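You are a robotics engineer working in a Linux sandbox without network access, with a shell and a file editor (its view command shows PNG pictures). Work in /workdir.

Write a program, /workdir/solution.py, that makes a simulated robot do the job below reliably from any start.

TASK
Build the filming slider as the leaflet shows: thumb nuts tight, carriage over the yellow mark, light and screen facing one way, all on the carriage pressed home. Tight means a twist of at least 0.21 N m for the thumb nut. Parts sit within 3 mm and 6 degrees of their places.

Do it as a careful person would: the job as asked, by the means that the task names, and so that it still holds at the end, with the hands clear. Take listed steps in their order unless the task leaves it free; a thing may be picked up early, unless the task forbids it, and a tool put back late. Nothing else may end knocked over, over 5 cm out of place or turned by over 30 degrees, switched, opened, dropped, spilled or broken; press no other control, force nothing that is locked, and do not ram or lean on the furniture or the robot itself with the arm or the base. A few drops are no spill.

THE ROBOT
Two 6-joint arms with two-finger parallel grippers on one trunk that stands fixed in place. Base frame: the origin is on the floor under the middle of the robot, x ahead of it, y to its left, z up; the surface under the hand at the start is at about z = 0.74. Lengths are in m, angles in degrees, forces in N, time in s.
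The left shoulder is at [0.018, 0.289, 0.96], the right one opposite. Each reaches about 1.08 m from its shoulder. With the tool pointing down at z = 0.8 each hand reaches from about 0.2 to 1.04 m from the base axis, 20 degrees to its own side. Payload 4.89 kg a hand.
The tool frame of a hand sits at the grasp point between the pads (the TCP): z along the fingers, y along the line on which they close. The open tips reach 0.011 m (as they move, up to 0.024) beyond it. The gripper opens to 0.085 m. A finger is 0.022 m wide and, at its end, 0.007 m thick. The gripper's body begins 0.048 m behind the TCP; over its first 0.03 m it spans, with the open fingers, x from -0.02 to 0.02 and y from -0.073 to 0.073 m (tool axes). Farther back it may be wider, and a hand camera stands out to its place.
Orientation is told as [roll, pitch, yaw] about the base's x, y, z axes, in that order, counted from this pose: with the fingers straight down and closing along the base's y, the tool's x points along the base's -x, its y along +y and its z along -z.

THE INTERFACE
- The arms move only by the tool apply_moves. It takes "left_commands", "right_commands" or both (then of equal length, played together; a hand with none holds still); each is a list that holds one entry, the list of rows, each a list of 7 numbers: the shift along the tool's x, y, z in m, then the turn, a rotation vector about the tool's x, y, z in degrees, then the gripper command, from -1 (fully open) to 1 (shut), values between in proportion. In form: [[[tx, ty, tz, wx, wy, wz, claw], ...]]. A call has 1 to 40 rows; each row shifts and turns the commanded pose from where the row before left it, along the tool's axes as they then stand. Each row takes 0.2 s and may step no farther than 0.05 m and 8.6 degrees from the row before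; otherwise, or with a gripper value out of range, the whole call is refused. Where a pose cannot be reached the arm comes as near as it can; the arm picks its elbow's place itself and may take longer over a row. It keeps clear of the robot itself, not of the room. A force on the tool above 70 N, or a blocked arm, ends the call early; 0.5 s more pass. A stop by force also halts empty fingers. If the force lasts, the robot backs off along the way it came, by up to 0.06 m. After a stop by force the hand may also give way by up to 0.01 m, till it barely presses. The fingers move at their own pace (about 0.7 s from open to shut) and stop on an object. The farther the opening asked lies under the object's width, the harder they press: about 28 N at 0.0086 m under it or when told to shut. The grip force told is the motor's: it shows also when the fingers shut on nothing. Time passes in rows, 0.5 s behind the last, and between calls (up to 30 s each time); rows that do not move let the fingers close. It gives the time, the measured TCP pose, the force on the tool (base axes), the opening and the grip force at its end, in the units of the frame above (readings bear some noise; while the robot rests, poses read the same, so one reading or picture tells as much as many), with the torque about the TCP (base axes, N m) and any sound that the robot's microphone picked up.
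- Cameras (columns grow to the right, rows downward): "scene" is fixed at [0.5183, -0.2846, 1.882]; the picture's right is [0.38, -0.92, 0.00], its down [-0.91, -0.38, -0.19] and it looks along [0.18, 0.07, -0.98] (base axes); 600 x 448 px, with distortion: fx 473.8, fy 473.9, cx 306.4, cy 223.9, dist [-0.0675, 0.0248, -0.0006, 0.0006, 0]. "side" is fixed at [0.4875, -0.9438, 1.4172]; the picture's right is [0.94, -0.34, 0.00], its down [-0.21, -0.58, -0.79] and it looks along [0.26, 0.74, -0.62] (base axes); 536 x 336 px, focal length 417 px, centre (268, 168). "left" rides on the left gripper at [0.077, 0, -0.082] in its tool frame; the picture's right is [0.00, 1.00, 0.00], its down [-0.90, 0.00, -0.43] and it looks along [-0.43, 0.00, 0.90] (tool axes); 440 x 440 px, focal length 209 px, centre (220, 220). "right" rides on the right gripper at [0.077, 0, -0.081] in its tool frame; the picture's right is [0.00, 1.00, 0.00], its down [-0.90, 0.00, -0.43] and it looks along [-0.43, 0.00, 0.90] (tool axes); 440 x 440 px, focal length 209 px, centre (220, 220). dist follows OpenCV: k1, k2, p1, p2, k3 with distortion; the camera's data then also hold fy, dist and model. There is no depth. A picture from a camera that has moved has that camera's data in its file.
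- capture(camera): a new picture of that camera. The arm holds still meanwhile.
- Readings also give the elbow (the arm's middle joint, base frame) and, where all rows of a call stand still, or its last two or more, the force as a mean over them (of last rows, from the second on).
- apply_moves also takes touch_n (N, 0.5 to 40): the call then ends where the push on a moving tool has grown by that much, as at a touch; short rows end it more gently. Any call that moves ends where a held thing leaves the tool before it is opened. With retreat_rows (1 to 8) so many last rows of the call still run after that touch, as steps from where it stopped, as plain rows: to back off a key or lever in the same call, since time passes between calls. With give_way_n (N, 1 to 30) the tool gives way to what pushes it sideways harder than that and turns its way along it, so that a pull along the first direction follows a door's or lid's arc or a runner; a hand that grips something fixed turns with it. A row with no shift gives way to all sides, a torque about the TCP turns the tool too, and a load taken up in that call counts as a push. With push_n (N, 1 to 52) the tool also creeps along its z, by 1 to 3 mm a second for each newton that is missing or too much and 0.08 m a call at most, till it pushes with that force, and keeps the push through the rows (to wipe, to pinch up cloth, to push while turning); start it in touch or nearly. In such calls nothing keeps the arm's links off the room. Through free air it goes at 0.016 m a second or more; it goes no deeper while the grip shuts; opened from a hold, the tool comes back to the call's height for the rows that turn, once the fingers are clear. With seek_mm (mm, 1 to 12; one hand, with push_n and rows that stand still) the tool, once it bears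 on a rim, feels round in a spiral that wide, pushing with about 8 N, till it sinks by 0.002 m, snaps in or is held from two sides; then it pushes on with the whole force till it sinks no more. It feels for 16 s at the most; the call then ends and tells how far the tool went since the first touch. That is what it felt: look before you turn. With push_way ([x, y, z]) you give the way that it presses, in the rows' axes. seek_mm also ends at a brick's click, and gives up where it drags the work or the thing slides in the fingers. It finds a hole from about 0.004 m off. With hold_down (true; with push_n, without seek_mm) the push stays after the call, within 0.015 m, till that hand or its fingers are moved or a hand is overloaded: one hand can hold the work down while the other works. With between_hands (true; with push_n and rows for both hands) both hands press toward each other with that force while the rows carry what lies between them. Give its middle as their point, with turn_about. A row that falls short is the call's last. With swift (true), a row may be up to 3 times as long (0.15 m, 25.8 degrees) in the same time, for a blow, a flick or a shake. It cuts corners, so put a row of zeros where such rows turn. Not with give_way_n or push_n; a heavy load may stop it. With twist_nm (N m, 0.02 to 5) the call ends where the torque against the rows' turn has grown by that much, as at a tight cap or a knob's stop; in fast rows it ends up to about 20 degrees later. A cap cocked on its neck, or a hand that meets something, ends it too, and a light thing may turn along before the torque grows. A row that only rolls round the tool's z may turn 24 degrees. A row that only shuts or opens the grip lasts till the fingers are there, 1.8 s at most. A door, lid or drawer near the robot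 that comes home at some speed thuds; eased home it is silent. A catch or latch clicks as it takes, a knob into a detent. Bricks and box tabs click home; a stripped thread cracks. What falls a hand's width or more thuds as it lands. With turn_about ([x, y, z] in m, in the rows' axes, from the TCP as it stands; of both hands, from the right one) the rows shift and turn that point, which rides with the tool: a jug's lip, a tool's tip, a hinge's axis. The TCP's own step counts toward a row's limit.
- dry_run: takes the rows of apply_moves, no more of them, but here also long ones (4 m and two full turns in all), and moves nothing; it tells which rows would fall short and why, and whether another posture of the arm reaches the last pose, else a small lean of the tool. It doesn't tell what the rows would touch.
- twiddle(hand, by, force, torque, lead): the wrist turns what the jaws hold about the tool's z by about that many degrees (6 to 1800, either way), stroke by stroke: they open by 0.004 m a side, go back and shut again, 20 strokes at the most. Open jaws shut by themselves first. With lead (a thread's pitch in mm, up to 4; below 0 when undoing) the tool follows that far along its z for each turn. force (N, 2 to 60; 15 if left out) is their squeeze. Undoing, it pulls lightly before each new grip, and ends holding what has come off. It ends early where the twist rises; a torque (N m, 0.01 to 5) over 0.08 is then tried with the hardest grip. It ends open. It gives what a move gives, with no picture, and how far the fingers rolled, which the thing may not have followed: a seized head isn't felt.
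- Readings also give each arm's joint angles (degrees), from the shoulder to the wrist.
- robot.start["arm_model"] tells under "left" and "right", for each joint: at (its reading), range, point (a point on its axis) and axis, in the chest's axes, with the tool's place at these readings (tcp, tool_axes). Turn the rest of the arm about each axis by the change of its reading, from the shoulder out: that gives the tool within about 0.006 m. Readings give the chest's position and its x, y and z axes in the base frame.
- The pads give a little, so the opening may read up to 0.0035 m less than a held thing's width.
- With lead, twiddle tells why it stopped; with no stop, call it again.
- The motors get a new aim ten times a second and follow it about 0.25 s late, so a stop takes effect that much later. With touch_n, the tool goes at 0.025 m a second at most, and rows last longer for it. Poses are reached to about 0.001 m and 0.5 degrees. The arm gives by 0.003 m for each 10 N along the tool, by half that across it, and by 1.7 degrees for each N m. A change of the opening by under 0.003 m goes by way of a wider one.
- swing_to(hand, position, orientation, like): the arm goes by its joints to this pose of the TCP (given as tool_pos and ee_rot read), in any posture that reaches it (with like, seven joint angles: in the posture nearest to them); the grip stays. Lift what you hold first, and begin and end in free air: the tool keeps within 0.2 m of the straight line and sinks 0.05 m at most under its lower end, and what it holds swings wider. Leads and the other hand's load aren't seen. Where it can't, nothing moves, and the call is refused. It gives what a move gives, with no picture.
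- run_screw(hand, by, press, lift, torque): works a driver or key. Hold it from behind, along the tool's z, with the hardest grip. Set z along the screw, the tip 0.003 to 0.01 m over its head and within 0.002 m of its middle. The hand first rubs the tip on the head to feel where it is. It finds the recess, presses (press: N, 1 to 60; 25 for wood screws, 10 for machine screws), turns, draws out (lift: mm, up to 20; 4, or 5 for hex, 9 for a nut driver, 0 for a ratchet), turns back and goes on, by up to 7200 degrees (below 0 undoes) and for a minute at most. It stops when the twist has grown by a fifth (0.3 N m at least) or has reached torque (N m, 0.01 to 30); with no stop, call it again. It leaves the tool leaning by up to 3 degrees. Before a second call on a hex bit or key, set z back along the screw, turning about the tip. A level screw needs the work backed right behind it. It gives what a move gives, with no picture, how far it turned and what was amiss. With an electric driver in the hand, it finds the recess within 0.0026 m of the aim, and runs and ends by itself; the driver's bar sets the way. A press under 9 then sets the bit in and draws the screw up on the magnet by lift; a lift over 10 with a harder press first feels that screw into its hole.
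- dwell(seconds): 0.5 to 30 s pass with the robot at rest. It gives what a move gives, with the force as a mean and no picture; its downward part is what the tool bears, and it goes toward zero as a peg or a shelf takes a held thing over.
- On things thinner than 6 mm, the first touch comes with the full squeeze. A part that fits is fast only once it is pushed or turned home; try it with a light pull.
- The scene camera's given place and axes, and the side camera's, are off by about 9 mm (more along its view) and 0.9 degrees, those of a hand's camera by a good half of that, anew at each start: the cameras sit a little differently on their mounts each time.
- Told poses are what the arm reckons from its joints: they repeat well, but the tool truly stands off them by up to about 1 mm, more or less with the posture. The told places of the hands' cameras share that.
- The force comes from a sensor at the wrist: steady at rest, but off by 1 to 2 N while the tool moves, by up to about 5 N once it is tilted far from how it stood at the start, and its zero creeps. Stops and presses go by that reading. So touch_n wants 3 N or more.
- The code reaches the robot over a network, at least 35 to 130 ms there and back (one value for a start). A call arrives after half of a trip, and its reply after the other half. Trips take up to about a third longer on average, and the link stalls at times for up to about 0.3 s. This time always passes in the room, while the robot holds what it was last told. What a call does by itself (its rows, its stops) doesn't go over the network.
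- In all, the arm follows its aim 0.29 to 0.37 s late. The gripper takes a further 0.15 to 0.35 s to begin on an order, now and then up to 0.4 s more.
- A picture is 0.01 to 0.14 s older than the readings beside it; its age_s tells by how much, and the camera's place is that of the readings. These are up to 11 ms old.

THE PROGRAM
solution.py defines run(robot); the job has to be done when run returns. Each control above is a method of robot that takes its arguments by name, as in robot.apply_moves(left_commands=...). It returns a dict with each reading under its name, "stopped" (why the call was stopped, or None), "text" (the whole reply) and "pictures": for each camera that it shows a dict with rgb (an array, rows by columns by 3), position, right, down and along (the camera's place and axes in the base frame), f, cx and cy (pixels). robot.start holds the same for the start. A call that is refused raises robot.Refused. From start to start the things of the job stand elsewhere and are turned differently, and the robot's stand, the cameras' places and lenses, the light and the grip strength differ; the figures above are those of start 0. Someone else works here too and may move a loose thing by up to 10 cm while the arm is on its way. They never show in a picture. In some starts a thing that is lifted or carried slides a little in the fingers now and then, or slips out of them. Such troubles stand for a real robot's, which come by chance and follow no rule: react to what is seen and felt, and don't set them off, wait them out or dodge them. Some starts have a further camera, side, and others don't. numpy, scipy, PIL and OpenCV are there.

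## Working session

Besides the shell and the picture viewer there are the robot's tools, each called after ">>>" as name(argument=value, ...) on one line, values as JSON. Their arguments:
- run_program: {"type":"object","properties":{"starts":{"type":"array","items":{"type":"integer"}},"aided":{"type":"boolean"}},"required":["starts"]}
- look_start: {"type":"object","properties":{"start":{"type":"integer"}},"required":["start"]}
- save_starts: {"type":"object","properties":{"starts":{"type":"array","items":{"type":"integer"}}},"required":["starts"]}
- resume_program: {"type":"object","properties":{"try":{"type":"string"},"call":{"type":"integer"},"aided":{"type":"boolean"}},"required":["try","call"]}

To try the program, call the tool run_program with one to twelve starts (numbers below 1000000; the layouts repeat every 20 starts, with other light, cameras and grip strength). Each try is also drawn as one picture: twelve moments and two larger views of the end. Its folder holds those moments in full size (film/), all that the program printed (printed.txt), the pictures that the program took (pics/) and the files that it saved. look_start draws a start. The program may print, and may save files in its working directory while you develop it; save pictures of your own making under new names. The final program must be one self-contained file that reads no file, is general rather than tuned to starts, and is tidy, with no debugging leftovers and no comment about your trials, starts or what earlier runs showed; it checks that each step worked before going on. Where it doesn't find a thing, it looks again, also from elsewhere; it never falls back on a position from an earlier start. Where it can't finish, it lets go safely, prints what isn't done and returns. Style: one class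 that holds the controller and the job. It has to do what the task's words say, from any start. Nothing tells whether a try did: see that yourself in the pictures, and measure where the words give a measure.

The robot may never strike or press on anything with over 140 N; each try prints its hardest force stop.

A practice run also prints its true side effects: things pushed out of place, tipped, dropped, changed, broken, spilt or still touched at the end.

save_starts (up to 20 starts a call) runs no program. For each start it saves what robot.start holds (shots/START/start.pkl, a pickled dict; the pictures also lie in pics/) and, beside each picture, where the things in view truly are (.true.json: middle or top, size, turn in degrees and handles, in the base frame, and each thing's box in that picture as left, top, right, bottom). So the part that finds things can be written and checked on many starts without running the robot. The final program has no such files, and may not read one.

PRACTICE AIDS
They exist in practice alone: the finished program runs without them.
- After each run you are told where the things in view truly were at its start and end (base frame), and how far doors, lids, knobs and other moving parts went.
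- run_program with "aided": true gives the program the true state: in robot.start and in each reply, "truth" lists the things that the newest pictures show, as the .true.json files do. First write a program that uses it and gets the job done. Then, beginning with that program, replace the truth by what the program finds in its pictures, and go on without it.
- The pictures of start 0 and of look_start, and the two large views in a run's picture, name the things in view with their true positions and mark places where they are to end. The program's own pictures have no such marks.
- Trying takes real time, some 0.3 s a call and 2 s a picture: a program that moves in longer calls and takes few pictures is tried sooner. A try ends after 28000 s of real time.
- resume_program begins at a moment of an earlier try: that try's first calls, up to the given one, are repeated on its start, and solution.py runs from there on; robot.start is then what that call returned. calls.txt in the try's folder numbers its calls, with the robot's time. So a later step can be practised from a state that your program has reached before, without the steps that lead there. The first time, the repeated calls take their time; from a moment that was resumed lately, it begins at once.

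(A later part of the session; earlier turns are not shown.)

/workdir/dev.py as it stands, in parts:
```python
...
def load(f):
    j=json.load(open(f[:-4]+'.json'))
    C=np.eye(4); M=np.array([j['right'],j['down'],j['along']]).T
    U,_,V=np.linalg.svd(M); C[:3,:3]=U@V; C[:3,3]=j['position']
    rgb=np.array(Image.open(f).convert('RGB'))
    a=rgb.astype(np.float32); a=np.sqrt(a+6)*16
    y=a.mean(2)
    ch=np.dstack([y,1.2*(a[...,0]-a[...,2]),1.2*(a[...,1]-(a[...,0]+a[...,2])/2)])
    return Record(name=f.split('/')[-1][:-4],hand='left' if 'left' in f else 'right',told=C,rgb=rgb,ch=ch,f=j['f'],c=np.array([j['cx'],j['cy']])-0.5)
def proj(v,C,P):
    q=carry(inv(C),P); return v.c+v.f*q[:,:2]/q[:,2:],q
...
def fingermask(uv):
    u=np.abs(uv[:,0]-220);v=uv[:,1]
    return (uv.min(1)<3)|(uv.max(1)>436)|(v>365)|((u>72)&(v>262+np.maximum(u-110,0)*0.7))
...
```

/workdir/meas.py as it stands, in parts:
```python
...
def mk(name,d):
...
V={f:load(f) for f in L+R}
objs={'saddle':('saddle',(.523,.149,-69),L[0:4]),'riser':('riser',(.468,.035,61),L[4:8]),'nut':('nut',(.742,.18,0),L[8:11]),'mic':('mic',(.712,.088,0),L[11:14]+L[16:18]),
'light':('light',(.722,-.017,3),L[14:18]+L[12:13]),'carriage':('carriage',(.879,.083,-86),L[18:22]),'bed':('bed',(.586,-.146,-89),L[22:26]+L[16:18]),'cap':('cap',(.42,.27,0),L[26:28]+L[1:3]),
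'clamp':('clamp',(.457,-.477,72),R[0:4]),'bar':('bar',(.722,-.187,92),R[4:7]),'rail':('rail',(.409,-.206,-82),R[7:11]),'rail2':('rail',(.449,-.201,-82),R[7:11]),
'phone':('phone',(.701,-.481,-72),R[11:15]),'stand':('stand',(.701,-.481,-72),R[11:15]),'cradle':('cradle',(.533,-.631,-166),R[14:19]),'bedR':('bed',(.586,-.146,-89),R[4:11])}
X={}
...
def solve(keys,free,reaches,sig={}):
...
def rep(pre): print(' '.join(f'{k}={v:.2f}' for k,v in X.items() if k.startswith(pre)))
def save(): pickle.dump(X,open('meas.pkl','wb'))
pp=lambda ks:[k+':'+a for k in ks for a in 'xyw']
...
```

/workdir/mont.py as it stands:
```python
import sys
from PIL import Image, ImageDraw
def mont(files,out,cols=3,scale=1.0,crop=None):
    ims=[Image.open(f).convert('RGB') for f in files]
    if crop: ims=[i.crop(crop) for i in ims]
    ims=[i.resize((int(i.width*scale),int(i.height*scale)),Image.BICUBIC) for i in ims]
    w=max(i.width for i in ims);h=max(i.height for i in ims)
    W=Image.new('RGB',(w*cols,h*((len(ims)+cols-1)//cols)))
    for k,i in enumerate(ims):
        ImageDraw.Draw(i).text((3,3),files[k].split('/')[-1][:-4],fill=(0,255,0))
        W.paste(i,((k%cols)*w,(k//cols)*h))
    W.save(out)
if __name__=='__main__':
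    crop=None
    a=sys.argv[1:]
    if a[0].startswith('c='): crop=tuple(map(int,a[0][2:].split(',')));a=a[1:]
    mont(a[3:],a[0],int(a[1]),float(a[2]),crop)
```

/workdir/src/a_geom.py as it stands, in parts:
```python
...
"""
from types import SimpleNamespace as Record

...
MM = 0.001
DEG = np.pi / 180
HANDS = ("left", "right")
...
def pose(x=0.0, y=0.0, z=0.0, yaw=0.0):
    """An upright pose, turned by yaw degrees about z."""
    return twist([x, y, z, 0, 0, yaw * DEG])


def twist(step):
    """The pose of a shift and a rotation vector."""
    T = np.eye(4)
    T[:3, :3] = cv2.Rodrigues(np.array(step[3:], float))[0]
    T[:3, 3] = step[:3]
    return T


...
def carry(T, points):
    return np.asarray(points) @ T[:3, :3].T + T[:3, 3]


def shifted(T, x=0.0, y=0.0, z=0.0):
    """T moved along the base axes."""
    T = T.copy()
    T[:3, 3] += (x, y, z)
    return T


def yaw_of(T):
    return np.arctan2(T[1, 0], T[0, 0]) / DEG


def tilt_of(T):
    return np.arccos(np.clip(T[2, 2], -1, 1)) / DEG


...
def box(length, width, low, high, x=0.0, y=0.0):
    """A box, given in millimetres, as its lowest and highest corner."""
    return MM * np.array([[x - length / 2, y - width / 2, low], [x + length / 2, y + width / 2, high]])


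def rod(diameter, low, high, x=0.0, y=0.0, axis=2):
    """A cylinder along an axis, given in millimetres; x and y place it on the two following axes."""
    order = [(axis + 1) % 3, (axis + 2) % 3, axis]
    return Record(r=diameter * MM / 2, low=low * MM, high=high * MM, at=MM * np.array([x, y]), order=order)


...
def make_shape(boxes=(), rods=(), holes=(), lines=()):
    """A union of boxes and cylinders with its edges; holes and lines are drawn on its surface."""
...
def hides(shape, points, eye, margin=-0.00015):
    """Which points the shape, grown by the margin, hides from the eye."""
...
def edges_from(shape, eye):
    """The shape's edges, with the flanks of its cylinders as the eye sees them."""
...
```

```bash
cd /workdir; cat > t1.py <<'E'
from meas import *
X.update({'bed.yl':4,'bed.rh':15,'bed.rx':137,'carriage.h':18,'carriage.t':29})
X0=dict(X)
for gam in (0.5,1.0,1.5,2.2):
    X.update(X0)
    for v in V.values():
        a=(v.rgb.astype(np.float32)/90)**gam*90/gam;y=a.mean(2)
        v.ch=np.dstack([y,0.7*(a[...,0]-a[...,2]),0.7*(a[...,1]-(a[...,0]+a[...,2])/2)])
    ks=list(objs)
    allp=pp(ks)+[k for k in X if ('.' in k) or k.startswith(('left:','right:'))]
    print('GAMMA',gam)
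    solve(ks,allp,[3,3,3,2,2,2])
    for n in ['left','right']: rep(n)
    print(' '.join(f'{k}={X[k]:.2f}' for k in 'saddle.w saddle.l saddle.hm clamp.w clamp.l clamp.h riser.l riser.w riser.t carriage.l carriage.w bed.l bed.w bar.l bar.w rail.d phone.l cradle.l cradle.w light.l light.h nut.d mic.d'.split()))
    if gam==1.5:
        save()
        for n in sorted({o[0] for o in objs.values()}): rep(n+'.')
E
python3 t1.py
```

```text
GAMMA 0.5
{'saddle': 0.29, 'riser': 0.28, 'nut': 0.31, 'mic': 0.19, 'light': 0.21, 'carriage': 0.31, 'bed': 0.32, 'cap': 0.16, 'clamp': 0.19, 'bar': 0.3, 'rail': 0.16, 'rail2': 0.15, 'phone': 0.28, 'stand': 0.22, 'cradle': 0.22, 'bedR': 0.31}
left:0=-1.65 left:1=-1.37 left:2=5.22 left:3=0.56 left:4=0.20 left:5=0.18
right:0=-0.18 right:1=-2.18 right:2=5.58 right:3=0.20 right:4=0.46 right:5=0.32
saddle.w=29.79 saddle.l=90.04 saddle.hm=19.38 clamp.w=29.51 clamp.l=89.43 clamp.h=12.19 riser.l=49.24 riser.w=35.67 riser.t=34.30 carriage.l=95.38 carriage.w=91.31 bed.l=356.45 bed.w=109.12 bar.l=179.69 bar.w=23.50 rail.d=13.91 phone.l=145.53 cradle.l=174.93 cradle.w=23.18 light.l=54.96 light.h=51.49 nut.d=27.29 mic.d=27.57
GAMMA 1.0
{'saddle': 0.17, 'riser': 0.23, 'nut': 0.29, 'mic': 0.18, 'light': 0.16, 'carriage': 0.32, 'bed': 0.34, 'cap': 0.2, 'clamp': 0.16, 'bar': 0.25, 'rail': 0.17, 'rail2': 0.16, 'phone': 0.26, 'stand': 0.19, 'cradle': 0.2, 'bedR': 0.33}
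left:0=-1.64 left:1=-1.27 left:2=5.21 left:3=0.58 left:4=0.20 left:5=0.17
right:0=-0.21 right:1=-2.17 right:2=5.57 right:3=0.20 right:4=0.47 right:5=0.32
saddle.w=29.89 saddle.l=90.46 saddle.hm=19.52 clamp.w=29.67 clamp.l=89.65 clamp.h=12.25 riser.l=49.42 riser.w=35.79 riser.t=34.54 carriage.l=95.28 carriage.w=91.33 bed.l=356.41 bed.w=109.04 bar.l=179.58 bar.w=23.69 rail.d=14.02 phone.l=144.53 cradle.l=175.11 cradle.w=23.32 light.l=55.10 light.h=51.54 nut.d=27.33 mic.d=27.67
GAMMA 1.5
{'saddle': 0.16, 'riser': 0.22, 'nut': 0.29, 'mic': 0.16, 'light': 0.16, 'carriage': 0.33, 'bed': 0.36, 'cap': 0.38, 'clamp': 0.15, 'bar': 0.22, 'rail': 0.18, 'rail2': 0.16, 'phone': 0.24, 'stand': 0.15, 'cradle': 0.17, 'bedR': 0.32}
left:0=-1.67 left:1=-1.20 left:2=5.11 left:3=0.60 left:4=0.21 left:5=0.15
right:0=-0.23 right:1=-2.16 right:2=5.54 right:3=0.20 right:4=0.47 right:5=0.32
saddle.w=29.98 saddle.l=90.57 saddle.hm=19.61 clamp.w=29.80 clamp.l=89.84 clamp.h=12.29 riser.l=49.50 riser.w=35.94 riser.t=34.67 carriage.l=95.22 carriage.w=91.27 bed.l=356.37 bed.w=109.02 bar.l=179.63 bar.w=23.83 rail.d=14.13 phone.l=143.90 cradle.l=175.26 cradle.w=23.45 light.l=55.22 light.h=51.63 nut.d=27.39 mic.d=27.77
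bar.h=11.08 bar.l=179.63 bar.w=23.83 bar.pl=18.07 bar.pw=10.29 bar.ph=22.05 bar.px=-34.90 bar.d=8.59 bar.dh=23.12 bar.dx=35.44 bar.hole=9.08 bar.hx=81.04
bed.h=12.35 bed.yl=4.06 bed.w=109.02 bed.l=356.37 bed.foot=3.44 bed.rw=2.55 bed.rl=90.40 bed.rh=14.72 bed.rx=137.30 bed.pl=6.00 bed.pw=11.93 bed.ph=34.13 bed.px=174.35 bed.py=28.08 bed.sd=5.26 bed.sh=59.90 bed.sx=155.23
cap.d=33.66 cap.h=38.56
carriage.l=95.22 carriage.w=91.27 carriage.f=8.60 carriage.h=16.74 carriage.tl=31.67 carriage.tw=20.00 carriage.t=28.14 carriage.a=20.17 carriage.b=36.74
clamp.w=29.80 clamp.l=89.84 clamp.h=12.29 clamp.f=4.14 clamp.a=19.31 clamp.b=36.79 clamp.hole=7.53
cradle.l=175.26 cradle.w=23.45 cradle.f=13.18 cradle.h=18.75 cradle.i=74.67 cradle.t=91.86 cradle.fl=49.39 cradle.fw=35.53 cradle.d=7.50 cradle.ph=101.29 cradle.px=80.83
light.fl=31.38 light.fw=26.23 light.fh=12.86 light.l=55.22 light.w=21.16 light.h=51.63
mic.d=27.77 mic.h=25.09 mic.d2=17.86 mic.t=54.56
nut.d=27.39 nut.h=16.40 nut.hole=6.27
phone.l=143.90 phone.w=7.73 phone.z=6.05 phone.h=73.87
rail.d=14.13 rail.l=333.21 rail.z=12.35
riser.l=49.50 riser.w=35.94 riser.h=23.18 riser.tl=31.80 riser.tw=19.78 riser.t=34.67
saddle.w=29.98 saddle.l=90.57 saddle.f=11.94 saddle.a=20.09 saddle.b=36.54 saddle.hm=19.61 saddle.he=18.98 saddle.hole=7.42
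stand.l=85.01 stand.w=50.09 stand.h=19.16
GAMMA 2.2
{'saddle': 0.17, 'riser': 0.28, 'nut': 0.4, 'mic': 0.16, 'light': 0.16, 'carriage': 0.29, 'bed': 0.39, 'cap': 0.41, 'clamp': 0.17, 'bar': 0.22, 'rail': 0.2, 'rail2': 0.18, 'phone': 0.17, 'stand': 0.15, 'cradle': 0.16, 'bedR': 0.32}
left:0=-1.76 left:1=-1.09 left:2=4.90 left:3=0.61 left:4=0.25 left:5=0.11
right:0=-0.26 right:1=-2.14 right:2=5.47 right:3=0.19 right:4=0.47 right:5=0.32
saddle.w=30.10 saddle.l=90.69 saddle.hm=19.73 clamp.w=29.92 clamp.l=89.96 clamp.h=12.37 riser.l=49.55 riser.w=35.98 riser.t=34.84 carriage.l=95.19 carriage.w=91.07 bed.l=356.35 bed.w=109.06 bar.l=179.84 bar.w=23.92 rail.d=14.30 phone.l=143.96 cradle.l=175.44 cradle.w=23.60 light.l=55.37 light.h=51.73 nut.d=27.46 mic.d=27.92
```

```bash
cd /workdir; cat > col.py <<'E'
from meas import *
names={'slider bed':'bed','rail saddle':'saddle','carbon rail':'rail','rail clamp':'clamp','slider carriage':'carriage','phone':'phone','thumb nut':'nut','riser block':'riser','phone cradle':'cradle','top bar':'bar','mini light panel':'light','microphone':'mic'}
S={}
for s in range(20):
  for h in HANDS:
    f=f'shots/{s}/pics/000_{h}.png';v=load(f);C=v.told
    uv=np.stack(np.meshgrid(np.arange(440),np.arange(440)),-1).reshape(-1,2).astype(float)
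    d=np.c_[(uv-v.c)/v.f,np.ones(len(uv))]@C[:3,:3].T;W=C[:3,3]+d*((0.74-C[2,3])/d[:,2])[:,None]
    fm=fingermask(uv).reshape(440,440)
    th=json.load(open(f[:-4]+'.true.json'))['things']
    ok=((W[:,0]>0.58)&(W[:,0]<1)&(np.abs(W[:,1]+0.08)<0.6)).reshape(440,440)&~fm
    L=np.log(cv2.GaussianBlur(v.rgb.astype(np.float32),(0,0),0.7)+8)
    F=np.dstack([L[...,0]-L[...,1],L[...,1]-L[...,2],L[...,1]])
    w=np.median(F[ok&(F[...,1]>0.15)],0);S.setdefault('woodref',[]).append(w[None])
    allm=np.zeros((440,440),np.uint8)
    for t in th:
        n=names[t['name']];sh=mk(n,X);T_=pose(*t['centre'][:2],0.74,t['yaw']);m=np.zeros((440,440),np.uint8)
        for hl in sh.hulls:
            p,q=proj(v,C,carry(T_,hl))
            if q[:,2].min()>0.02: cv2.fillConvexPoly(m,cv2.convexHull(p.round().astype(np.int32)),1)
        allm|=m
        m=cv2.erode(m,np.ones((7,7),np.uint8))>0;m&=~fm
        if m.sum()>8: S.setdefault(n,[]).append(np.median(F[m]-w,0)[None])
    m=ok&(cv2.dilate(allm,np.ones((21,21),np.uint8))==0)&(F[...,1]>0.15);S.setdefault('wood',[]).append((F[m]-w)[::20])
for k,a in S.items():
    a=np.vstack(a);print(f'{k:9s}',len(a),*[np.round(np.percentile(a[:,i],[1,10,50,90,99]),2) for i in range(3)])
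E
python3 col.py; python3 mont.py v/a.png 5 0.8 shots/{1,3,5,6,8,11,12,15,18,19}/pics/000_left.png
```

```text
woodref   40 [0.03 0.15 0.19 0.21 0.24] [0.2  0.26 0.29 0.32 0.34] [4.6  4.71 4.8  4.93 5.03]
bed       40 [-0.17 -0.16 -0.15 -0.15 -0.14] [-0.28 -0.27 -0.26 -0.25 -0.25] [-0.24 -0.23 -0.17 -0.07  0.13]
saddle    43 [-0.79 -0.78 -0.75 -0.67 -0.65] [-0.78 -0.77 -0.75 -0.72 -0.63] [-0.96 -0.9  -0.64 -0.09  0.17]
rail      78 [-0.18 -0.17 -0.16 -0.07 -0.02] [-0.3  -0.29 -0.29 -0.14 -0.06] [-1.06 -0.95 -0.64 -0.43 -0.19]
clamp     47 [0.9  0.97 1.14 1.2  1.21] [-0.13 -0.11 -0.06 -0.02 -0.01] [-1.69 -1.54 -1.24 -0.56 -0.41]
carriage  22 [-0.19 -0.19 -0.19 -0.18 -0.17] [-0.3  -0.3  -0.29 -0.29 -0.29] [-0.31 -0.26 -0.18 -0.02  0.05]
phone     32 [-0.19 -0.16 -0.14 -0.03  0.03] [-0.35 -0.32 -0.3  -0.15 -0.1 ] [-1.02 -0.92 -0.83 -0.58 -0.42]
nut       41 [-0.17 -0.16 -0.14 -0.08 -0.03] [-0.29 -0.28 -0.27 -0.2  -0.06] [-1.03 -1.01 -0.76 -0.34 -0.26]
riser     22 [0.47 1.05 1.18 1.31 1.33] [-0.1  -0.09 -0.03  0.02  0.06] [-1.76 -1.7  -1.46 -0.8  -0.61]
light     26 [-0.16 -0.1  -0.08 -0.05 -0.03] [-0.28 -0.21 -0.15 -0.06 -0.03] [-1.38 -1.25 -0.73 -0.12  0.03]
wood      42164 [-0.03 -0.02 -0.    0.01  0.07] [-0.07 -0.01  0.    0.02  0.04] [-0.63 -0.07  0.03  0.13  0.2 ]
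cradle    24 [-0.16 -0.15 -0.13 -0.04 -0.02] [-0.27 -0.27 -0.26 -0.11 -0.08] [-1.39 -1.22 -1.01 -0.84 -0.64]
bar       37 [-0.73 -0.71 -0.66 -0.55 -0.26] [-0.73 -0.72 -0.7  -0.63 -0.49] [-0.78 -0.74 -0.68 -0.62 -0.59]
mic       19 [-0.15 -0.14 -0.11 -0.08 -0.07] [-0.24 -0.24 -0.21 -0.17 -0.15] [-0.61 -0.56 -0.49 -0.35 -0.07]
```

View /workdir/v/a.png

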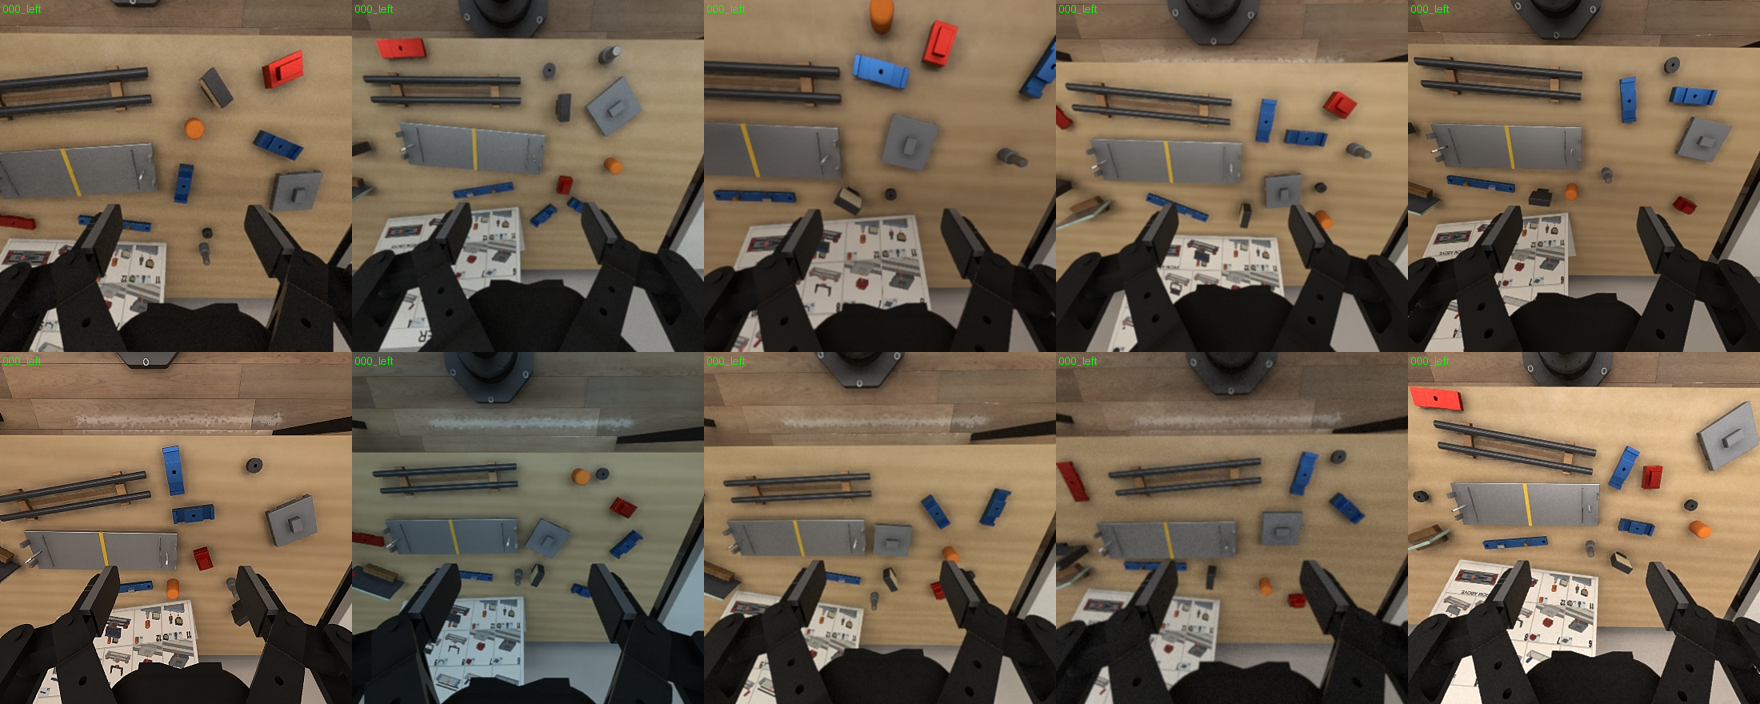

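```bash
cd /workdir; sed -i 's/^from types import SimpleNamespace as Record/from functools import lru_cache\nfrom types import SimpleNamespace as Record/' src/a_geom.py
cat > src/b_kinds.py <<'E'


# ------------------------------------------------------------------------------------ the kit

def kind(colour, period, grips=(), **geometry):
    """A kind of thing.  Its origin is the middle of its underside and x runs along the slider.

    period is the turn after which it looks the same (0 if it is round).  A grip is the tool's yaw
    against the thing, the width there and the height of the fingertips, both in millimetres.
    """
    return Record(colour=colour, period=period, grips=grips, shape=make_shape(**geometry))


SIDES = (-1, 1)
KINDS = {
    "bed": kind("plain", 180,
                boxes=[box(356, 109.4, 3.5, 12.2)] + [box(2.6, 90, 12.2, 14.8, x=137.3 * s) for s in SIDES]
                + [box(6, 12, 12.2, 34, x=174.3 * s, y=28 * t) for s in SIDES for t in SIDES],
                rods=[rod(5.3, 12.2, 60.3, x=155 * s) for s in SIDES],
                lines=[((4 * s, -54, 12.3), (4 * s, 54, 12.3)) for s in SIDES]),
    "saddle": kind("blue", 180, [(90, 30, 6)],
                   boxes=[box(30, 90.4, 0, 12), box(30, 40, 12, 19.8)]
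                   + [box(30, 8.4, 12, 19.4, y=41 * s) for s in SIDES],
                   holes=[rod(7.4, 0, 19.8)]),
    "rail": kind("plain", 180, [(0, 15, 2.5)], rods=[rod(14.4, -169, 169, y=7.5, axis=0)]),
    "clamp": kind("red", 180, [(90, 30, 2.5)],
                  boxes=[box(30, 90, 4, 12.2), box(30, 39, 0, 4)] + [box(30, 8.2, 0, 4, y=40.9 * s) for s in SIDES],
                  holes=[rod(7.4, 0, 12.2)]),
    "nut": kind("plain", 0, [(0, 27.5, 5)], rods=[rod(27.5, 0, 16.6)], holes=[rod(6.3, 0, 16.6)]),
    "carriage": kind("plain", 180, [(0, 20, 19.5), (90, 32, 19.5)],
                     boxes=[box(95.4, 91.4, 8.6, 17.2), box(31.8, 20, 17.2, 28.5), box(95.4, 40, 0, 8.6)]
                     + [box(95.4, 9, 0, 8.6, y=41.2 * s) for s in SIDES]),
    "riser": kind("red", 180, [(0, 36, 6), (90, 50, 6)], boxes=[box(49.7, 36, 0, 23.5), box(31.8, 19.8, 23.5, 35)]),
    "cradle": kind("plain", 180, [(0, 36, 3)],
                   boxes=[box(49.6, 35.6, 0, 13), box(175.5, 23.6, 13, 19)]
                   + [box(13, 23.6, 19, 92, x=81.25 * s) for s in SIDES],
                   rods=[rod(7.6, 92, 101.5, x=81 * s) for s in SIDES]),
    "phone": kind("plain", 360, [(0, 8, 48)], boxes=[box(146, 7.8, 0, 70.4)]),
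    "bar": kind("blue", 360, [(0, 24, 2)],
                boxes=[box(179.8, 23.9, 0, 11), box(18, 10.3, 11, 22.2, x=-35)], rods=[rod(8.6, 11, 23, x=35)],
                holes=[rod(9, 0, 11, x=81 * s) for s in SIDES]),
    "light": kind("plain", 360, [(0, 22, 28), (90, 56, 28)], boxes=[box(31.5, 26, 0, 13), box(55.4, 21.4, 13, 52)]),
    "microphone": kind("plain", 0, [(0, 18, 31)], rods=[rod(27.8, 0, 25.2), rod(17.9, 25.2, 55)]),
    "windscreen": kind("orange", 0, [(0, 34, 14)], rods=[rod(33.8, 0, 39)]),
    "rack": kind(None, 180, boxes=[box(200, 16, 0, 4)] + [box(20, 78, 0, 12, x=105 * s) for s in SIDES]),
    "stand": kind(None, 180, boxes=[box(85, 21, 0, 19.2, y=14.6 * s) for s in SIDES]),
    "leaflet": kind("paper", 360, boxes=[box(420, 297, -4, 0, y=148.5)]),
}
LEAFLET_SLOPE = twist([0, 0, 0, 60 * DEG, 0, 0])
HOLDER_HEIGHT = {"rail": 0.004, "phone": 0.004}


def fingertip(opening):
    """How far the fingertips reach beyond the TCP at an opening."""
    return 0.024 - 0.06 + np.sqrt(0.06 ** 2 - (opening / 2 - 0.005) ** 2)


@lru_cache(maxsize=None)
def gripper_shape(opening_mm):
    """The fingers and the palm in the tool's frame."""
    half, tip = opening_mm / 2, fingertip(opening_mm * MM) / MM
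    boxes = [box(60, 84, -90, -62), box(40, 44, -62, -48)]
    for s in SIDES:
        boxes += [box(22, 7.5, tip - 38, tip, y=s * (half + 3.75)),
                  box(15, 7, tip - 38, tip - 5, y=s * (half + 11)),
                  box(28, 20, tip - 50, tip - 36, y=s * (half + 10)),
                  box(28, 16, tip - 56, tip - 41, y=s * (half + 25)),
                  box(39, 52 + half / 4, -78, tip - 50, y=s * (half * 0.625 + 26 + min(half / 4, 4)))]
    return make_shape(boxes)


HAND_EXTRAS = make_shape([box(36, 28, -112, -77, x=84), box(30, 36, -112, -70, x=-42), box(36, 12, -122, -100, x=50)],
                         [rod(76, -200, -90)])
E
cat > src/c_vision.py <<'E'


# ----------------------------------------------------------------------------------- pictures

def ramp(value, zero, one):
    return np.clip((value - zero) / (one - zero), 0, 1)


def project(view, points):
    """Pixels and depths of points in the base frame."""
    q = carry(inv(view.camera), points)
    depth = np.maximum(q[..., 2:], 0.005)
    return view.centre + view.f * q[..., :2] / depth, q[..., 2]


def on_plane(view, pixels, height):
    """Where the rays through pixels meet a level plane."""
    pixels = np.asarray(pixels, float)
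    ray = np.concatenate([(pixels - view.centre) / view.f, np.ones_like(pixels[..., :1])], -1) @ view.camera[:3, :3].T
    return view.camera[:3, 3] + ray * (height - view.camera[2, 3]) / np.minimum(ray[..., 2:], -1e-3)


def silhouette(view, shape, T, size=None, origin=(0, 0)):
    """The mask of a shape in a view, or in a window of it."""
    mask = np.zeros(view.rgb.shape[:2] if size is None else size, np.uint8)
    for hull in shape.hulls:
        pixels, depth = project(view, carry(T, hull))
        if depth.min() > 0.005:
            corners = cv2.convexHull(np.round((pixels - origin) * 8).astype(np.int32))
            cv2.fillConvexPoly(mask, corners, 255, cv2.LINE_8, 3)
    return mask > 0


def grow(mask, pixels):
    return cv2.dilate(mask.astype(np.uint8), cv2.getStructuringElement(cv2.MORPH_ELLIPSE, (2 * pixels + 1,) * 2)) > 0


def edge_channels(rgb):
    """Brightness and two colour differences, in which edges are sought."""
    level = 60 * (rgb.astype(np.float32) / 90) ** 1.5
    red, green, blue = cv2.split(level)
    return cv2.merge([(red + green + blue) / 3, 0.7 * (red - blue), 0.7 * (green - (red + blue) / 2)])


def tints(rgb):
    """Red against green, green against blue and the brightness, all as logarithms."""
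    red, green, blue = cv2.split(np.log(cv2.GaussianBlur(rgb.astype(np.float32), (0, 0), 0.6) + 8))
    return np.dstack([red - green, green - blue, green])


def table_tint(tint, mask):
    """The tint of the table: the commonest warm colour among the masked pixels."""
    pixels = tint[mask][::3]
    warm = pixels[(pixels[:, 1] > 0.12) & (pixels[:, 1] < 0.55) & (np.abs(pixels[:, 0] - 0.15) < 0.3)]
    if len(warm) < 300:
        return None
    middle = np.median(warm, 0)
    for spread in (0.08, 0.05, 0.03):
        near = warm[norm((warm - middle) * (1, 1, 0.15), axis=1) < spread]
        middle = near.mean(0) if len(near) else middle
    return middle


def colour_maps(tint):
    """How surely each pixel has each colour, from its tint against the table's."""
    red, yellow, bright = np.moveaxis(tint, 2, 0)
    blue = ramp(red, -0.25, -0.5) * ramp(yellow, -0.2, -0.4)
    grey = ramp(red + yellow, -0.08, -0.26)
    dark = ramp(bright, -0.5, -0.9) * ramp(red, 0.12, 0.04)
    return {"blue": blue,
            "red": ramp(red, 0.25, 0.65) * ramp(yellow, 0.45, 0.25),
            "orange": ramp(red, 0.12, 0.28) * ramp(yellow, 0.25, 0.5),
            "yellow": ramp(red, 0.25, 0.15) * ramp(yellow, 0.15, 0.4),
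            "plain": np.maximum(grey, dark) * (1 - blue),
            "paper": ramp(red + yellow, -0.1, -0.22) * ramp(bright, 0.0, 0.2) * (1 - blue)}


def visible_edges(view, thing, things):
    """The thing's edge points that the view shows: in the base frame, as pixels, and their normals."""
    eye = view.camera[:3, 3]
    local_eye = carry(inv(thing.pose), eye)
    points, tangents = edges_from(thing.shape, local_eye)
    seen = ~hides(thing.shape, points, local_eye)
    points, tangents = carry(thing.pose, points[seen]), tangents[seen] @ thing.pose[:3, :3].T
    pixels, depth = project(view, points)
    along = project(view, points + 1e-4 * tangents)[0] - pixels
    length = norm(along, axis=1)
    seen = ((depth > 0.02) & (pixels > 4).all(1) & (pixels < np.array(view.rgb.shape[1::-1]) - 5).all(1)
            & (length * depth > 0.25e-4 * view.f))
    blockers = [(view.gripper, view.tool, 0.0008)]
    blockers += [(other.shape, other.pose, -0.0002) for other in things if other is not thing]
    for shape, T, margin in blockers:
        ray, middle = points[seen] - eye, carry(T, shape.middle) - eye
        if (norm(np.cross(ray, middle), axis=1) < shape.radius * norm(ray, axis=1)).any():
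            seen[seen] = ~hides(shape, carry(inv(T), points[seen]), carry(inv(T), eye), margin)
    along = along[seen] / length[seen, None]
    return points[seen], pixels[seen], np.c_[-along[:, 1], along[:, 0]]


def nearest_edges(view, pixels, normals, reach):
    """How far along each normal the picture has an edge, and how surely."""
    steps = np.arange(-reach - 1, reach + 1.01, 0.5)
    profile = 0
    for aside in (-1, 0, 1):
        at = (pixels + aside * normals[:, ::-1] * (-1, 1))[:, None] + steps[:, None] * normals[:, None]
        profile = profile + cv2.remap(view.channels, at.astype(np.float32), None, cv2.INTER_CUBIC,
                                      borderMode=cv2.BORDER_REPLICATE) / 3
    slope, steps = norm(profile[:, 2:] - profile[:, :-2], axis=2), steps[1:-1]
    peak = (slope[:, 1:-1] >= slope[:, 2:]) & (slope[:, 1:-1] > slope[:, :-2])
    merit = peak * np.minimum(slope[:, 1:-1], 25) * np.exp(-0.5 * (steps[1:-1] / (0.6 * reach)) ** 2)
    best, rows = merit.argmax(1) + 1, np.arange(len(pixels))
    before, top, after = slope[rows, best - 1], slope[rows, best], slope[rows, best + 1]
    offset = steps[best] + 0.5 * np.clip(0.5 * (before - after) / np.minimum(before - 2 * top + after, -1e-6), -1, 1)
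    return offset, ramp(top, 2, 12) * (merit.max(1) > 0)


def body(things, shift, turn, frame=None):
    """Things that move as one in a fit, with the expected error (mm, degrees) along a frame's axes."""
    sigma = np.r_[np.broadcast_to(shift, 3) * MM, np.broadcast_to(turn, 3) * DEG]
    return Record(things=list(things), sigma=np.maximum(sigma, 1e-7), frame=things[0].pose if frame is None else frame)


def fit(views, bodies, things, reaches=(5, 4, 3, 2, 2), mounts=None):
    """Moves the bodies till their edges lie on those of the views; things may hide them.

    With mounts, the cameras' places on the hands and the table's height are fitted too.
    """
    count = 6 * len(bodies)
    sigma = np.concatenate([b.sigma for b in bodies])
    if mounts is not None:
        sigma = np.r_[sigma, np.tile([0.005] * 3 + [0.7 * DEG] * 3, len(HANDS)), 0.003]
    total = np.zeros(len(sigma))
    for reach in reaches:
        normal, right = np.diag(1 / sigma ** 2), -total / sigma ** 2
        for view in views:
            rotation = view.camera[:3, :3]
            for k, b in enumerate(bodies):
                for thing in b.things:
                    points, pixels, normals = visible_edges(view, thing, things)
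                    if len(points) < 4:
                        continue
                    offset, sure = nearest_edges(view, pixels, normals, reach)
                    weight = sure / (1 + (offset / (0.3 * reach)) ** 2) ** 2 / 1.2 ** 2
                    q = carry(inv(view.camera), points)
                    pull = view.f / q[:, 2:] * np.c_[normals, -(normals * q[:, :2]).sum(1) / q[:, 2]]
                    local = pull @ rotation.T @ b.frame[:3, :3]
                    jacobian = np.c_[local, np.cross(carry(inv(b.frame), points), local)]
                    index = np.arange(6 * k, 6 * k + 6)
                    if mounts is not None:
                        jacobian = np.c_[jacobian, -pull, -np.cross(q, pull), pull @ rotation[2]]
                        index = np.r_[index, count + 6 * HANDS.index(view.hand) + np.arange(6), len(sigma) - 1]
                    normal[np.ix_(index, index)] += jacobian.T @ (jacobian * weight[:, None])
                    right[index] += jacobian.T @ (weight * offset)
        step = sigma * np.linalg.solve(normal * np.outer(sigma, sigma), right * sigma)
        total += step
        for k, b in enumerate(bodies):
            motion = b.frame @ twist(step[6 * k:6 * k + 6]) @ inv(b.frame)
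            if mounts is not None:
                motion = shifted(motion, z=step[-1])
            b.frame = motion @ b.frame
            for thing in b.things:
                thing.pose = motion @ thing.pose
        if mounts is not None:
            for k, hand in enumerate(HANDS):
                mounts[hand] = mounts[hand] @ twist(step[count + 6 * k:count + 6 * k + 6])
            for view in views:
                view.camera = view.told @ mounts[view.hand]


def edge_match(view, thing, things):
    """The share of the thing's visible edge points that lie on an edge of the picture, and their count."""
    points, pixels, normals = visible_edges(view, thing, things)
    if len(points) < 4:
        return 0.0, len(points)
    offset, sure = nearest_edges(view, pixels, normals, 2)
    return float(np.mean(ramp(sure, 0, 0.5) * ramp(np.abs(offset), 1.3, 0.6))), len(points)


def colour_of(view, thing):
    if thing.name == "bed":
        return np.maximum(view.colours["plain"], view.colours["yellow"])
    return view.colours[thing.colour]


def colour_match(view, thing, things=()):
    """How well the thing's colour fills its silhouette and ends there, and the share of it in view."""
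    mask = silhouette(view, thing.shape, thing.pose)
    pixels = project(view, carry(thing.pose, np.vstack(thing.shape.hulls)))[0]
    if mask.sum() < 20:
        return 0.0, 0.0
    usable = view.open.copy()
    for other in things:
        if other is not thing and norm(other.pose[:3, 3] - thing.pose[:3, 3]) < 0.4:
            usable &= ~grow(silhouette(view, other.shape, other.pose), 1)
    framed = np.prod(np.ptp(np.clip(pixels, 0, mask.shape[::-1]), axis=0) / np.ptp(pixels, axis=0))
    inner, outer = mask & usable, grow(mask, 2 + int(0.1 * mask.sum() ** 0.5)) & ~mask & usable
    if inner.sum() < 20 or outer.sum() < 10:
        return 0.0, 0.0
    colour = colour_of(view, thing)
    return float(colour[inner].mean() - colour[outer].mean()), float(framed * inner.sum() / mask.sum())


def best_match(view, thing, colour, seed, yaws, slack, rest):
    """The best pose near a seed point among some yaws, found by sliding the silhouette over a colour map."""
    best = (-1.0, None)
    for yaw in yaws:
        T = pose(yaw=yaw) @ rest
        T = shifted(T, *(seed[:2] - carry(T, thing.shape.middle)[:2]))
        pixels, depth = project(view, carry(T, np.vstack(thing.shape.hulls)))
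        if depth.min() < 0.02 or np.ptp(pixels, axis=0).max() > 900:
            continue
        origin = np.floor(pixels.min(0)).astype(int) - 8
        size = np.ceil(pixels.max(0)).astype(int) + 8 - origin
        mask = silhouette(view, thing.shape, T, tuple(size[::-1]), origin)
        ring = grow(mask, min(2 + int(0.1 * mask.sum() ** 0.5), 7)) & ~mask
        template = (mask / mask.sum() - ring / ring.sum()).astype(np.float32)
        window = cv2.warpAffine(colour, np.float32([[1, 0, slack - origin[0]], [0, 1, slack - origin[1]]]),
                                tuple(int(n) for n in size + 2 * slack), flags=cv2.INTER_NEAREST)
        _, score, _, at = cv2.minMaxLoc(cv2.matchTemplate(window, template, cv2.TM_CCORR))
        if score > best[0]:
            middle = carry(T, thing.shape.middle)
            moved = on_plane(view, project(view, middle)[0] + at - slack, middle[2])
            best = (score, shifted(T, *(moved - middle)))
    return best


def candidates(view, thing, rest, ignore=()):
    """Poses at which the view may show the thing, lying as rest tells; ignore lists known things."""
    usable = view.open.copy()
    for other in ignore:
        usable &= ~grow(silhouette(view, other.shape, other.pose), 2)
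    colour = colour_of(view, thing)
    signed = ((colour - 0.5) * usable).astype(np.float32)
    height = carry(rest, thing.shape.middle)[2]
    extent = np.sort(thing.shape.high - thing.shape.low)
    blobs = cv2.morphologyEx(((colour > 0.5) & usable).astype(np.uint8), cv2.MORPH_CLOSE, np.ones((3, 3), np.uint8))
    _, _, stats, centres = cv2.connectedComponentsWithStats(blobs)
    period = thing.period if tilt_of(rest) < 1 else 360
    turn = np.clip(0.3 / thing.shape.radius, 3, 15)
    found = []
    for (_, _, width, tall, area), centre in zip(stats[1:], centres[1:]):
        seed = on_plane(view, centre, height)
        scale = view.f / max(project(view, seed)[1], 0.01)
        if scale < 250 or not 0.2 * extent[2] * extent[0] < area / scale ** 2 < 3 * extent[2] * extent[1] + 0.04:
            continue
        slack = int(max(6, (max(width, tall) - 0.6 * extent[2] * scale) / 2))
        score, T = best_match(view, thing, signed, seed, np.arange(0, period or 1, 2 * turn), slack, rest)
        if score > 0.25:
            first = yaw_of(T @ inv(rest))
            yaws = first + turn * np.array([-1, -0.5, 0, 0.5, 1]) if period else [0]
            score, T = best_match(view, thing, signed, carry(T, thing.shape.middle), yaws, 6, rest)
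            if score > 0.4:
                found.append((score, T))
    return sorted(found, key=lambda pair: -pair[0])


def new_thing(name, T=None):
    k = KINDS[name]
    return Record(name=name, shape=k.shape, colour=k.colour, period=k.period, pose=T, mounted=False)
E
cat > dev2.py <<'E'
import json,glob,sys,pickle,time
for _f in ('a_geom','b_kinds','c_vision'): exec(compile(open(f'/workdir/src/{_f}.py').read(),_f,'exec'))
from PIL import Image
TM=np.eye(4);TM[:3,:3]=np.array([[0,1,0],[-.9025,0,-.4307],[-.4307,0,.9025]]).T;TM[:3,3]=[.0768,0,-.0815]
def load(f,opening=85,mount=np.eye(4)):
    j=json.load(open(f[:-4]+'.json'))
    C=np.eye(4); M=np.array([j['right'],j['down'],j['along']]).T
    U,_,V=np.linalg.svd(M); C[:3,:3]=U@V; C[:3,3]=j['position']
    rgb=np.array(Image.open(f).convert('RGB'))
    v=Record(name=f.split('/')[-1][:-4],hand='left' if 'left' in f else 'right',told=C,camera=C@mount,rgb=rgb,channels=edge_channels(rgb),f=j['f'],centre=np.array([j['cx'],j['cy']])-0.5,tool=C@inv(TM),gripper=gripper_shape(opening))
    v.open=~grow(silhouette(v,v.gripper,v.tool),6)
    t=tints(rgb);v.colours=colour_maps(t-table_tint(t,v.open))
    return v
def overlay(v,things,allthings=None,half=None,centre=None,N=600):
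    pts=[visible_edges(v,t,allthings or things)[1] for t in things]
    p=np.vstack(pts)
    if centre is None: centre=(pts[0].min(0)+pts[0].max(0))/2 if len(pts[0]) else np.array([220,220])
    if half is None: half=(pts[0].max(0)-pts[0].min(0)).max()/2+12 if len(pts[0]) else 100
    z=N/(2*half)
    M=np.array([[z,0,N/2-z*centre[0]],[0,z,N/2-z*centre[1]]])
    im=cv2.warpAffine((255*(v.rgb/255.)**0.65).astype(np.uint8),M,(N,N),flags=cv2.INTER_CUBIC)
    for k,pp in enumerate(pts):
      for q in pp@M[:,:2].T+M[:,2]: cv2.circle(im,(int(q[0]*16),int(q[1]*16)),14,[(0,255,0),(255,0,255),(0,255,255)][k%3],-1,cv2.LINE_AA,4)
    cv2.putText(im,getattr(v,'name',''),(3,14),0,0.5,(255,255,0))
    return im
def sheet(ims,out,cols=3):
    while len(ims)%cols: ims.append(np.zeros_like(ims[0]))
    Image.fromarray(np.vstack([np.hstack(ims[i:i+cols]) for i in range(0,len(ims),cols)])).save(out)
NAMES={'slider bed':'bed','rail saddle':'saddle','carbon rail':'rail','rail clamp':'clamp','slider carriage':'carriage','phone':'phone','thumb nut':'nut','riser block':'riser','phone cradle':'cradle','top bar':'bar','mini light panel':'light','microphone':'microphone'}
E
python3 - <<'E'
from dev2 import *
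m=twist(np.r_[np.array([-.25,-2.2,5.5])*MM,np.array([.18,.47,.31])*DEG])
ml=twist(np.r_[np.array([-1.67,-1.2,5.1])*MM,np.array([.6,.21,.15])*DEG])
ims=[]
P='runs/005_start2/pics/'
for f,w in (('024',85),('031',30),('037',8)):
    v=load(P+f+'_right.png',w,m);im=overlay(v,[Record(shape=make_shape([box(1,1,0,1)]),pose=pose())],half=220,centre=(220,220))
    mk=cv2.resize(silhouette(v,v.gripper,v.tool).astype(np.uint8),(600,600));cv2.drawContours(im,cv2.findContours(mk,cv2.RETR_LIST,1)[0],-1,(0,255,0));ims.append(im)
for f,w,yaw in (('032',30,0),('045',30,90),('047',85,90)):
    v=load(P+f+'_left.png',85,ml);T=pose(.6005,-.2,1.,yaw)@np.diag([-1,1,-1,1])
    ims.append(overlay(v,[Record(shape=gripper_shape(w),pose=T),Record(shape=HAND_EXTRAS,pose=T)],half=110,centre=(225,235)))
sheet(ims,'v/a.png')
E
```

```text
(no output)
```

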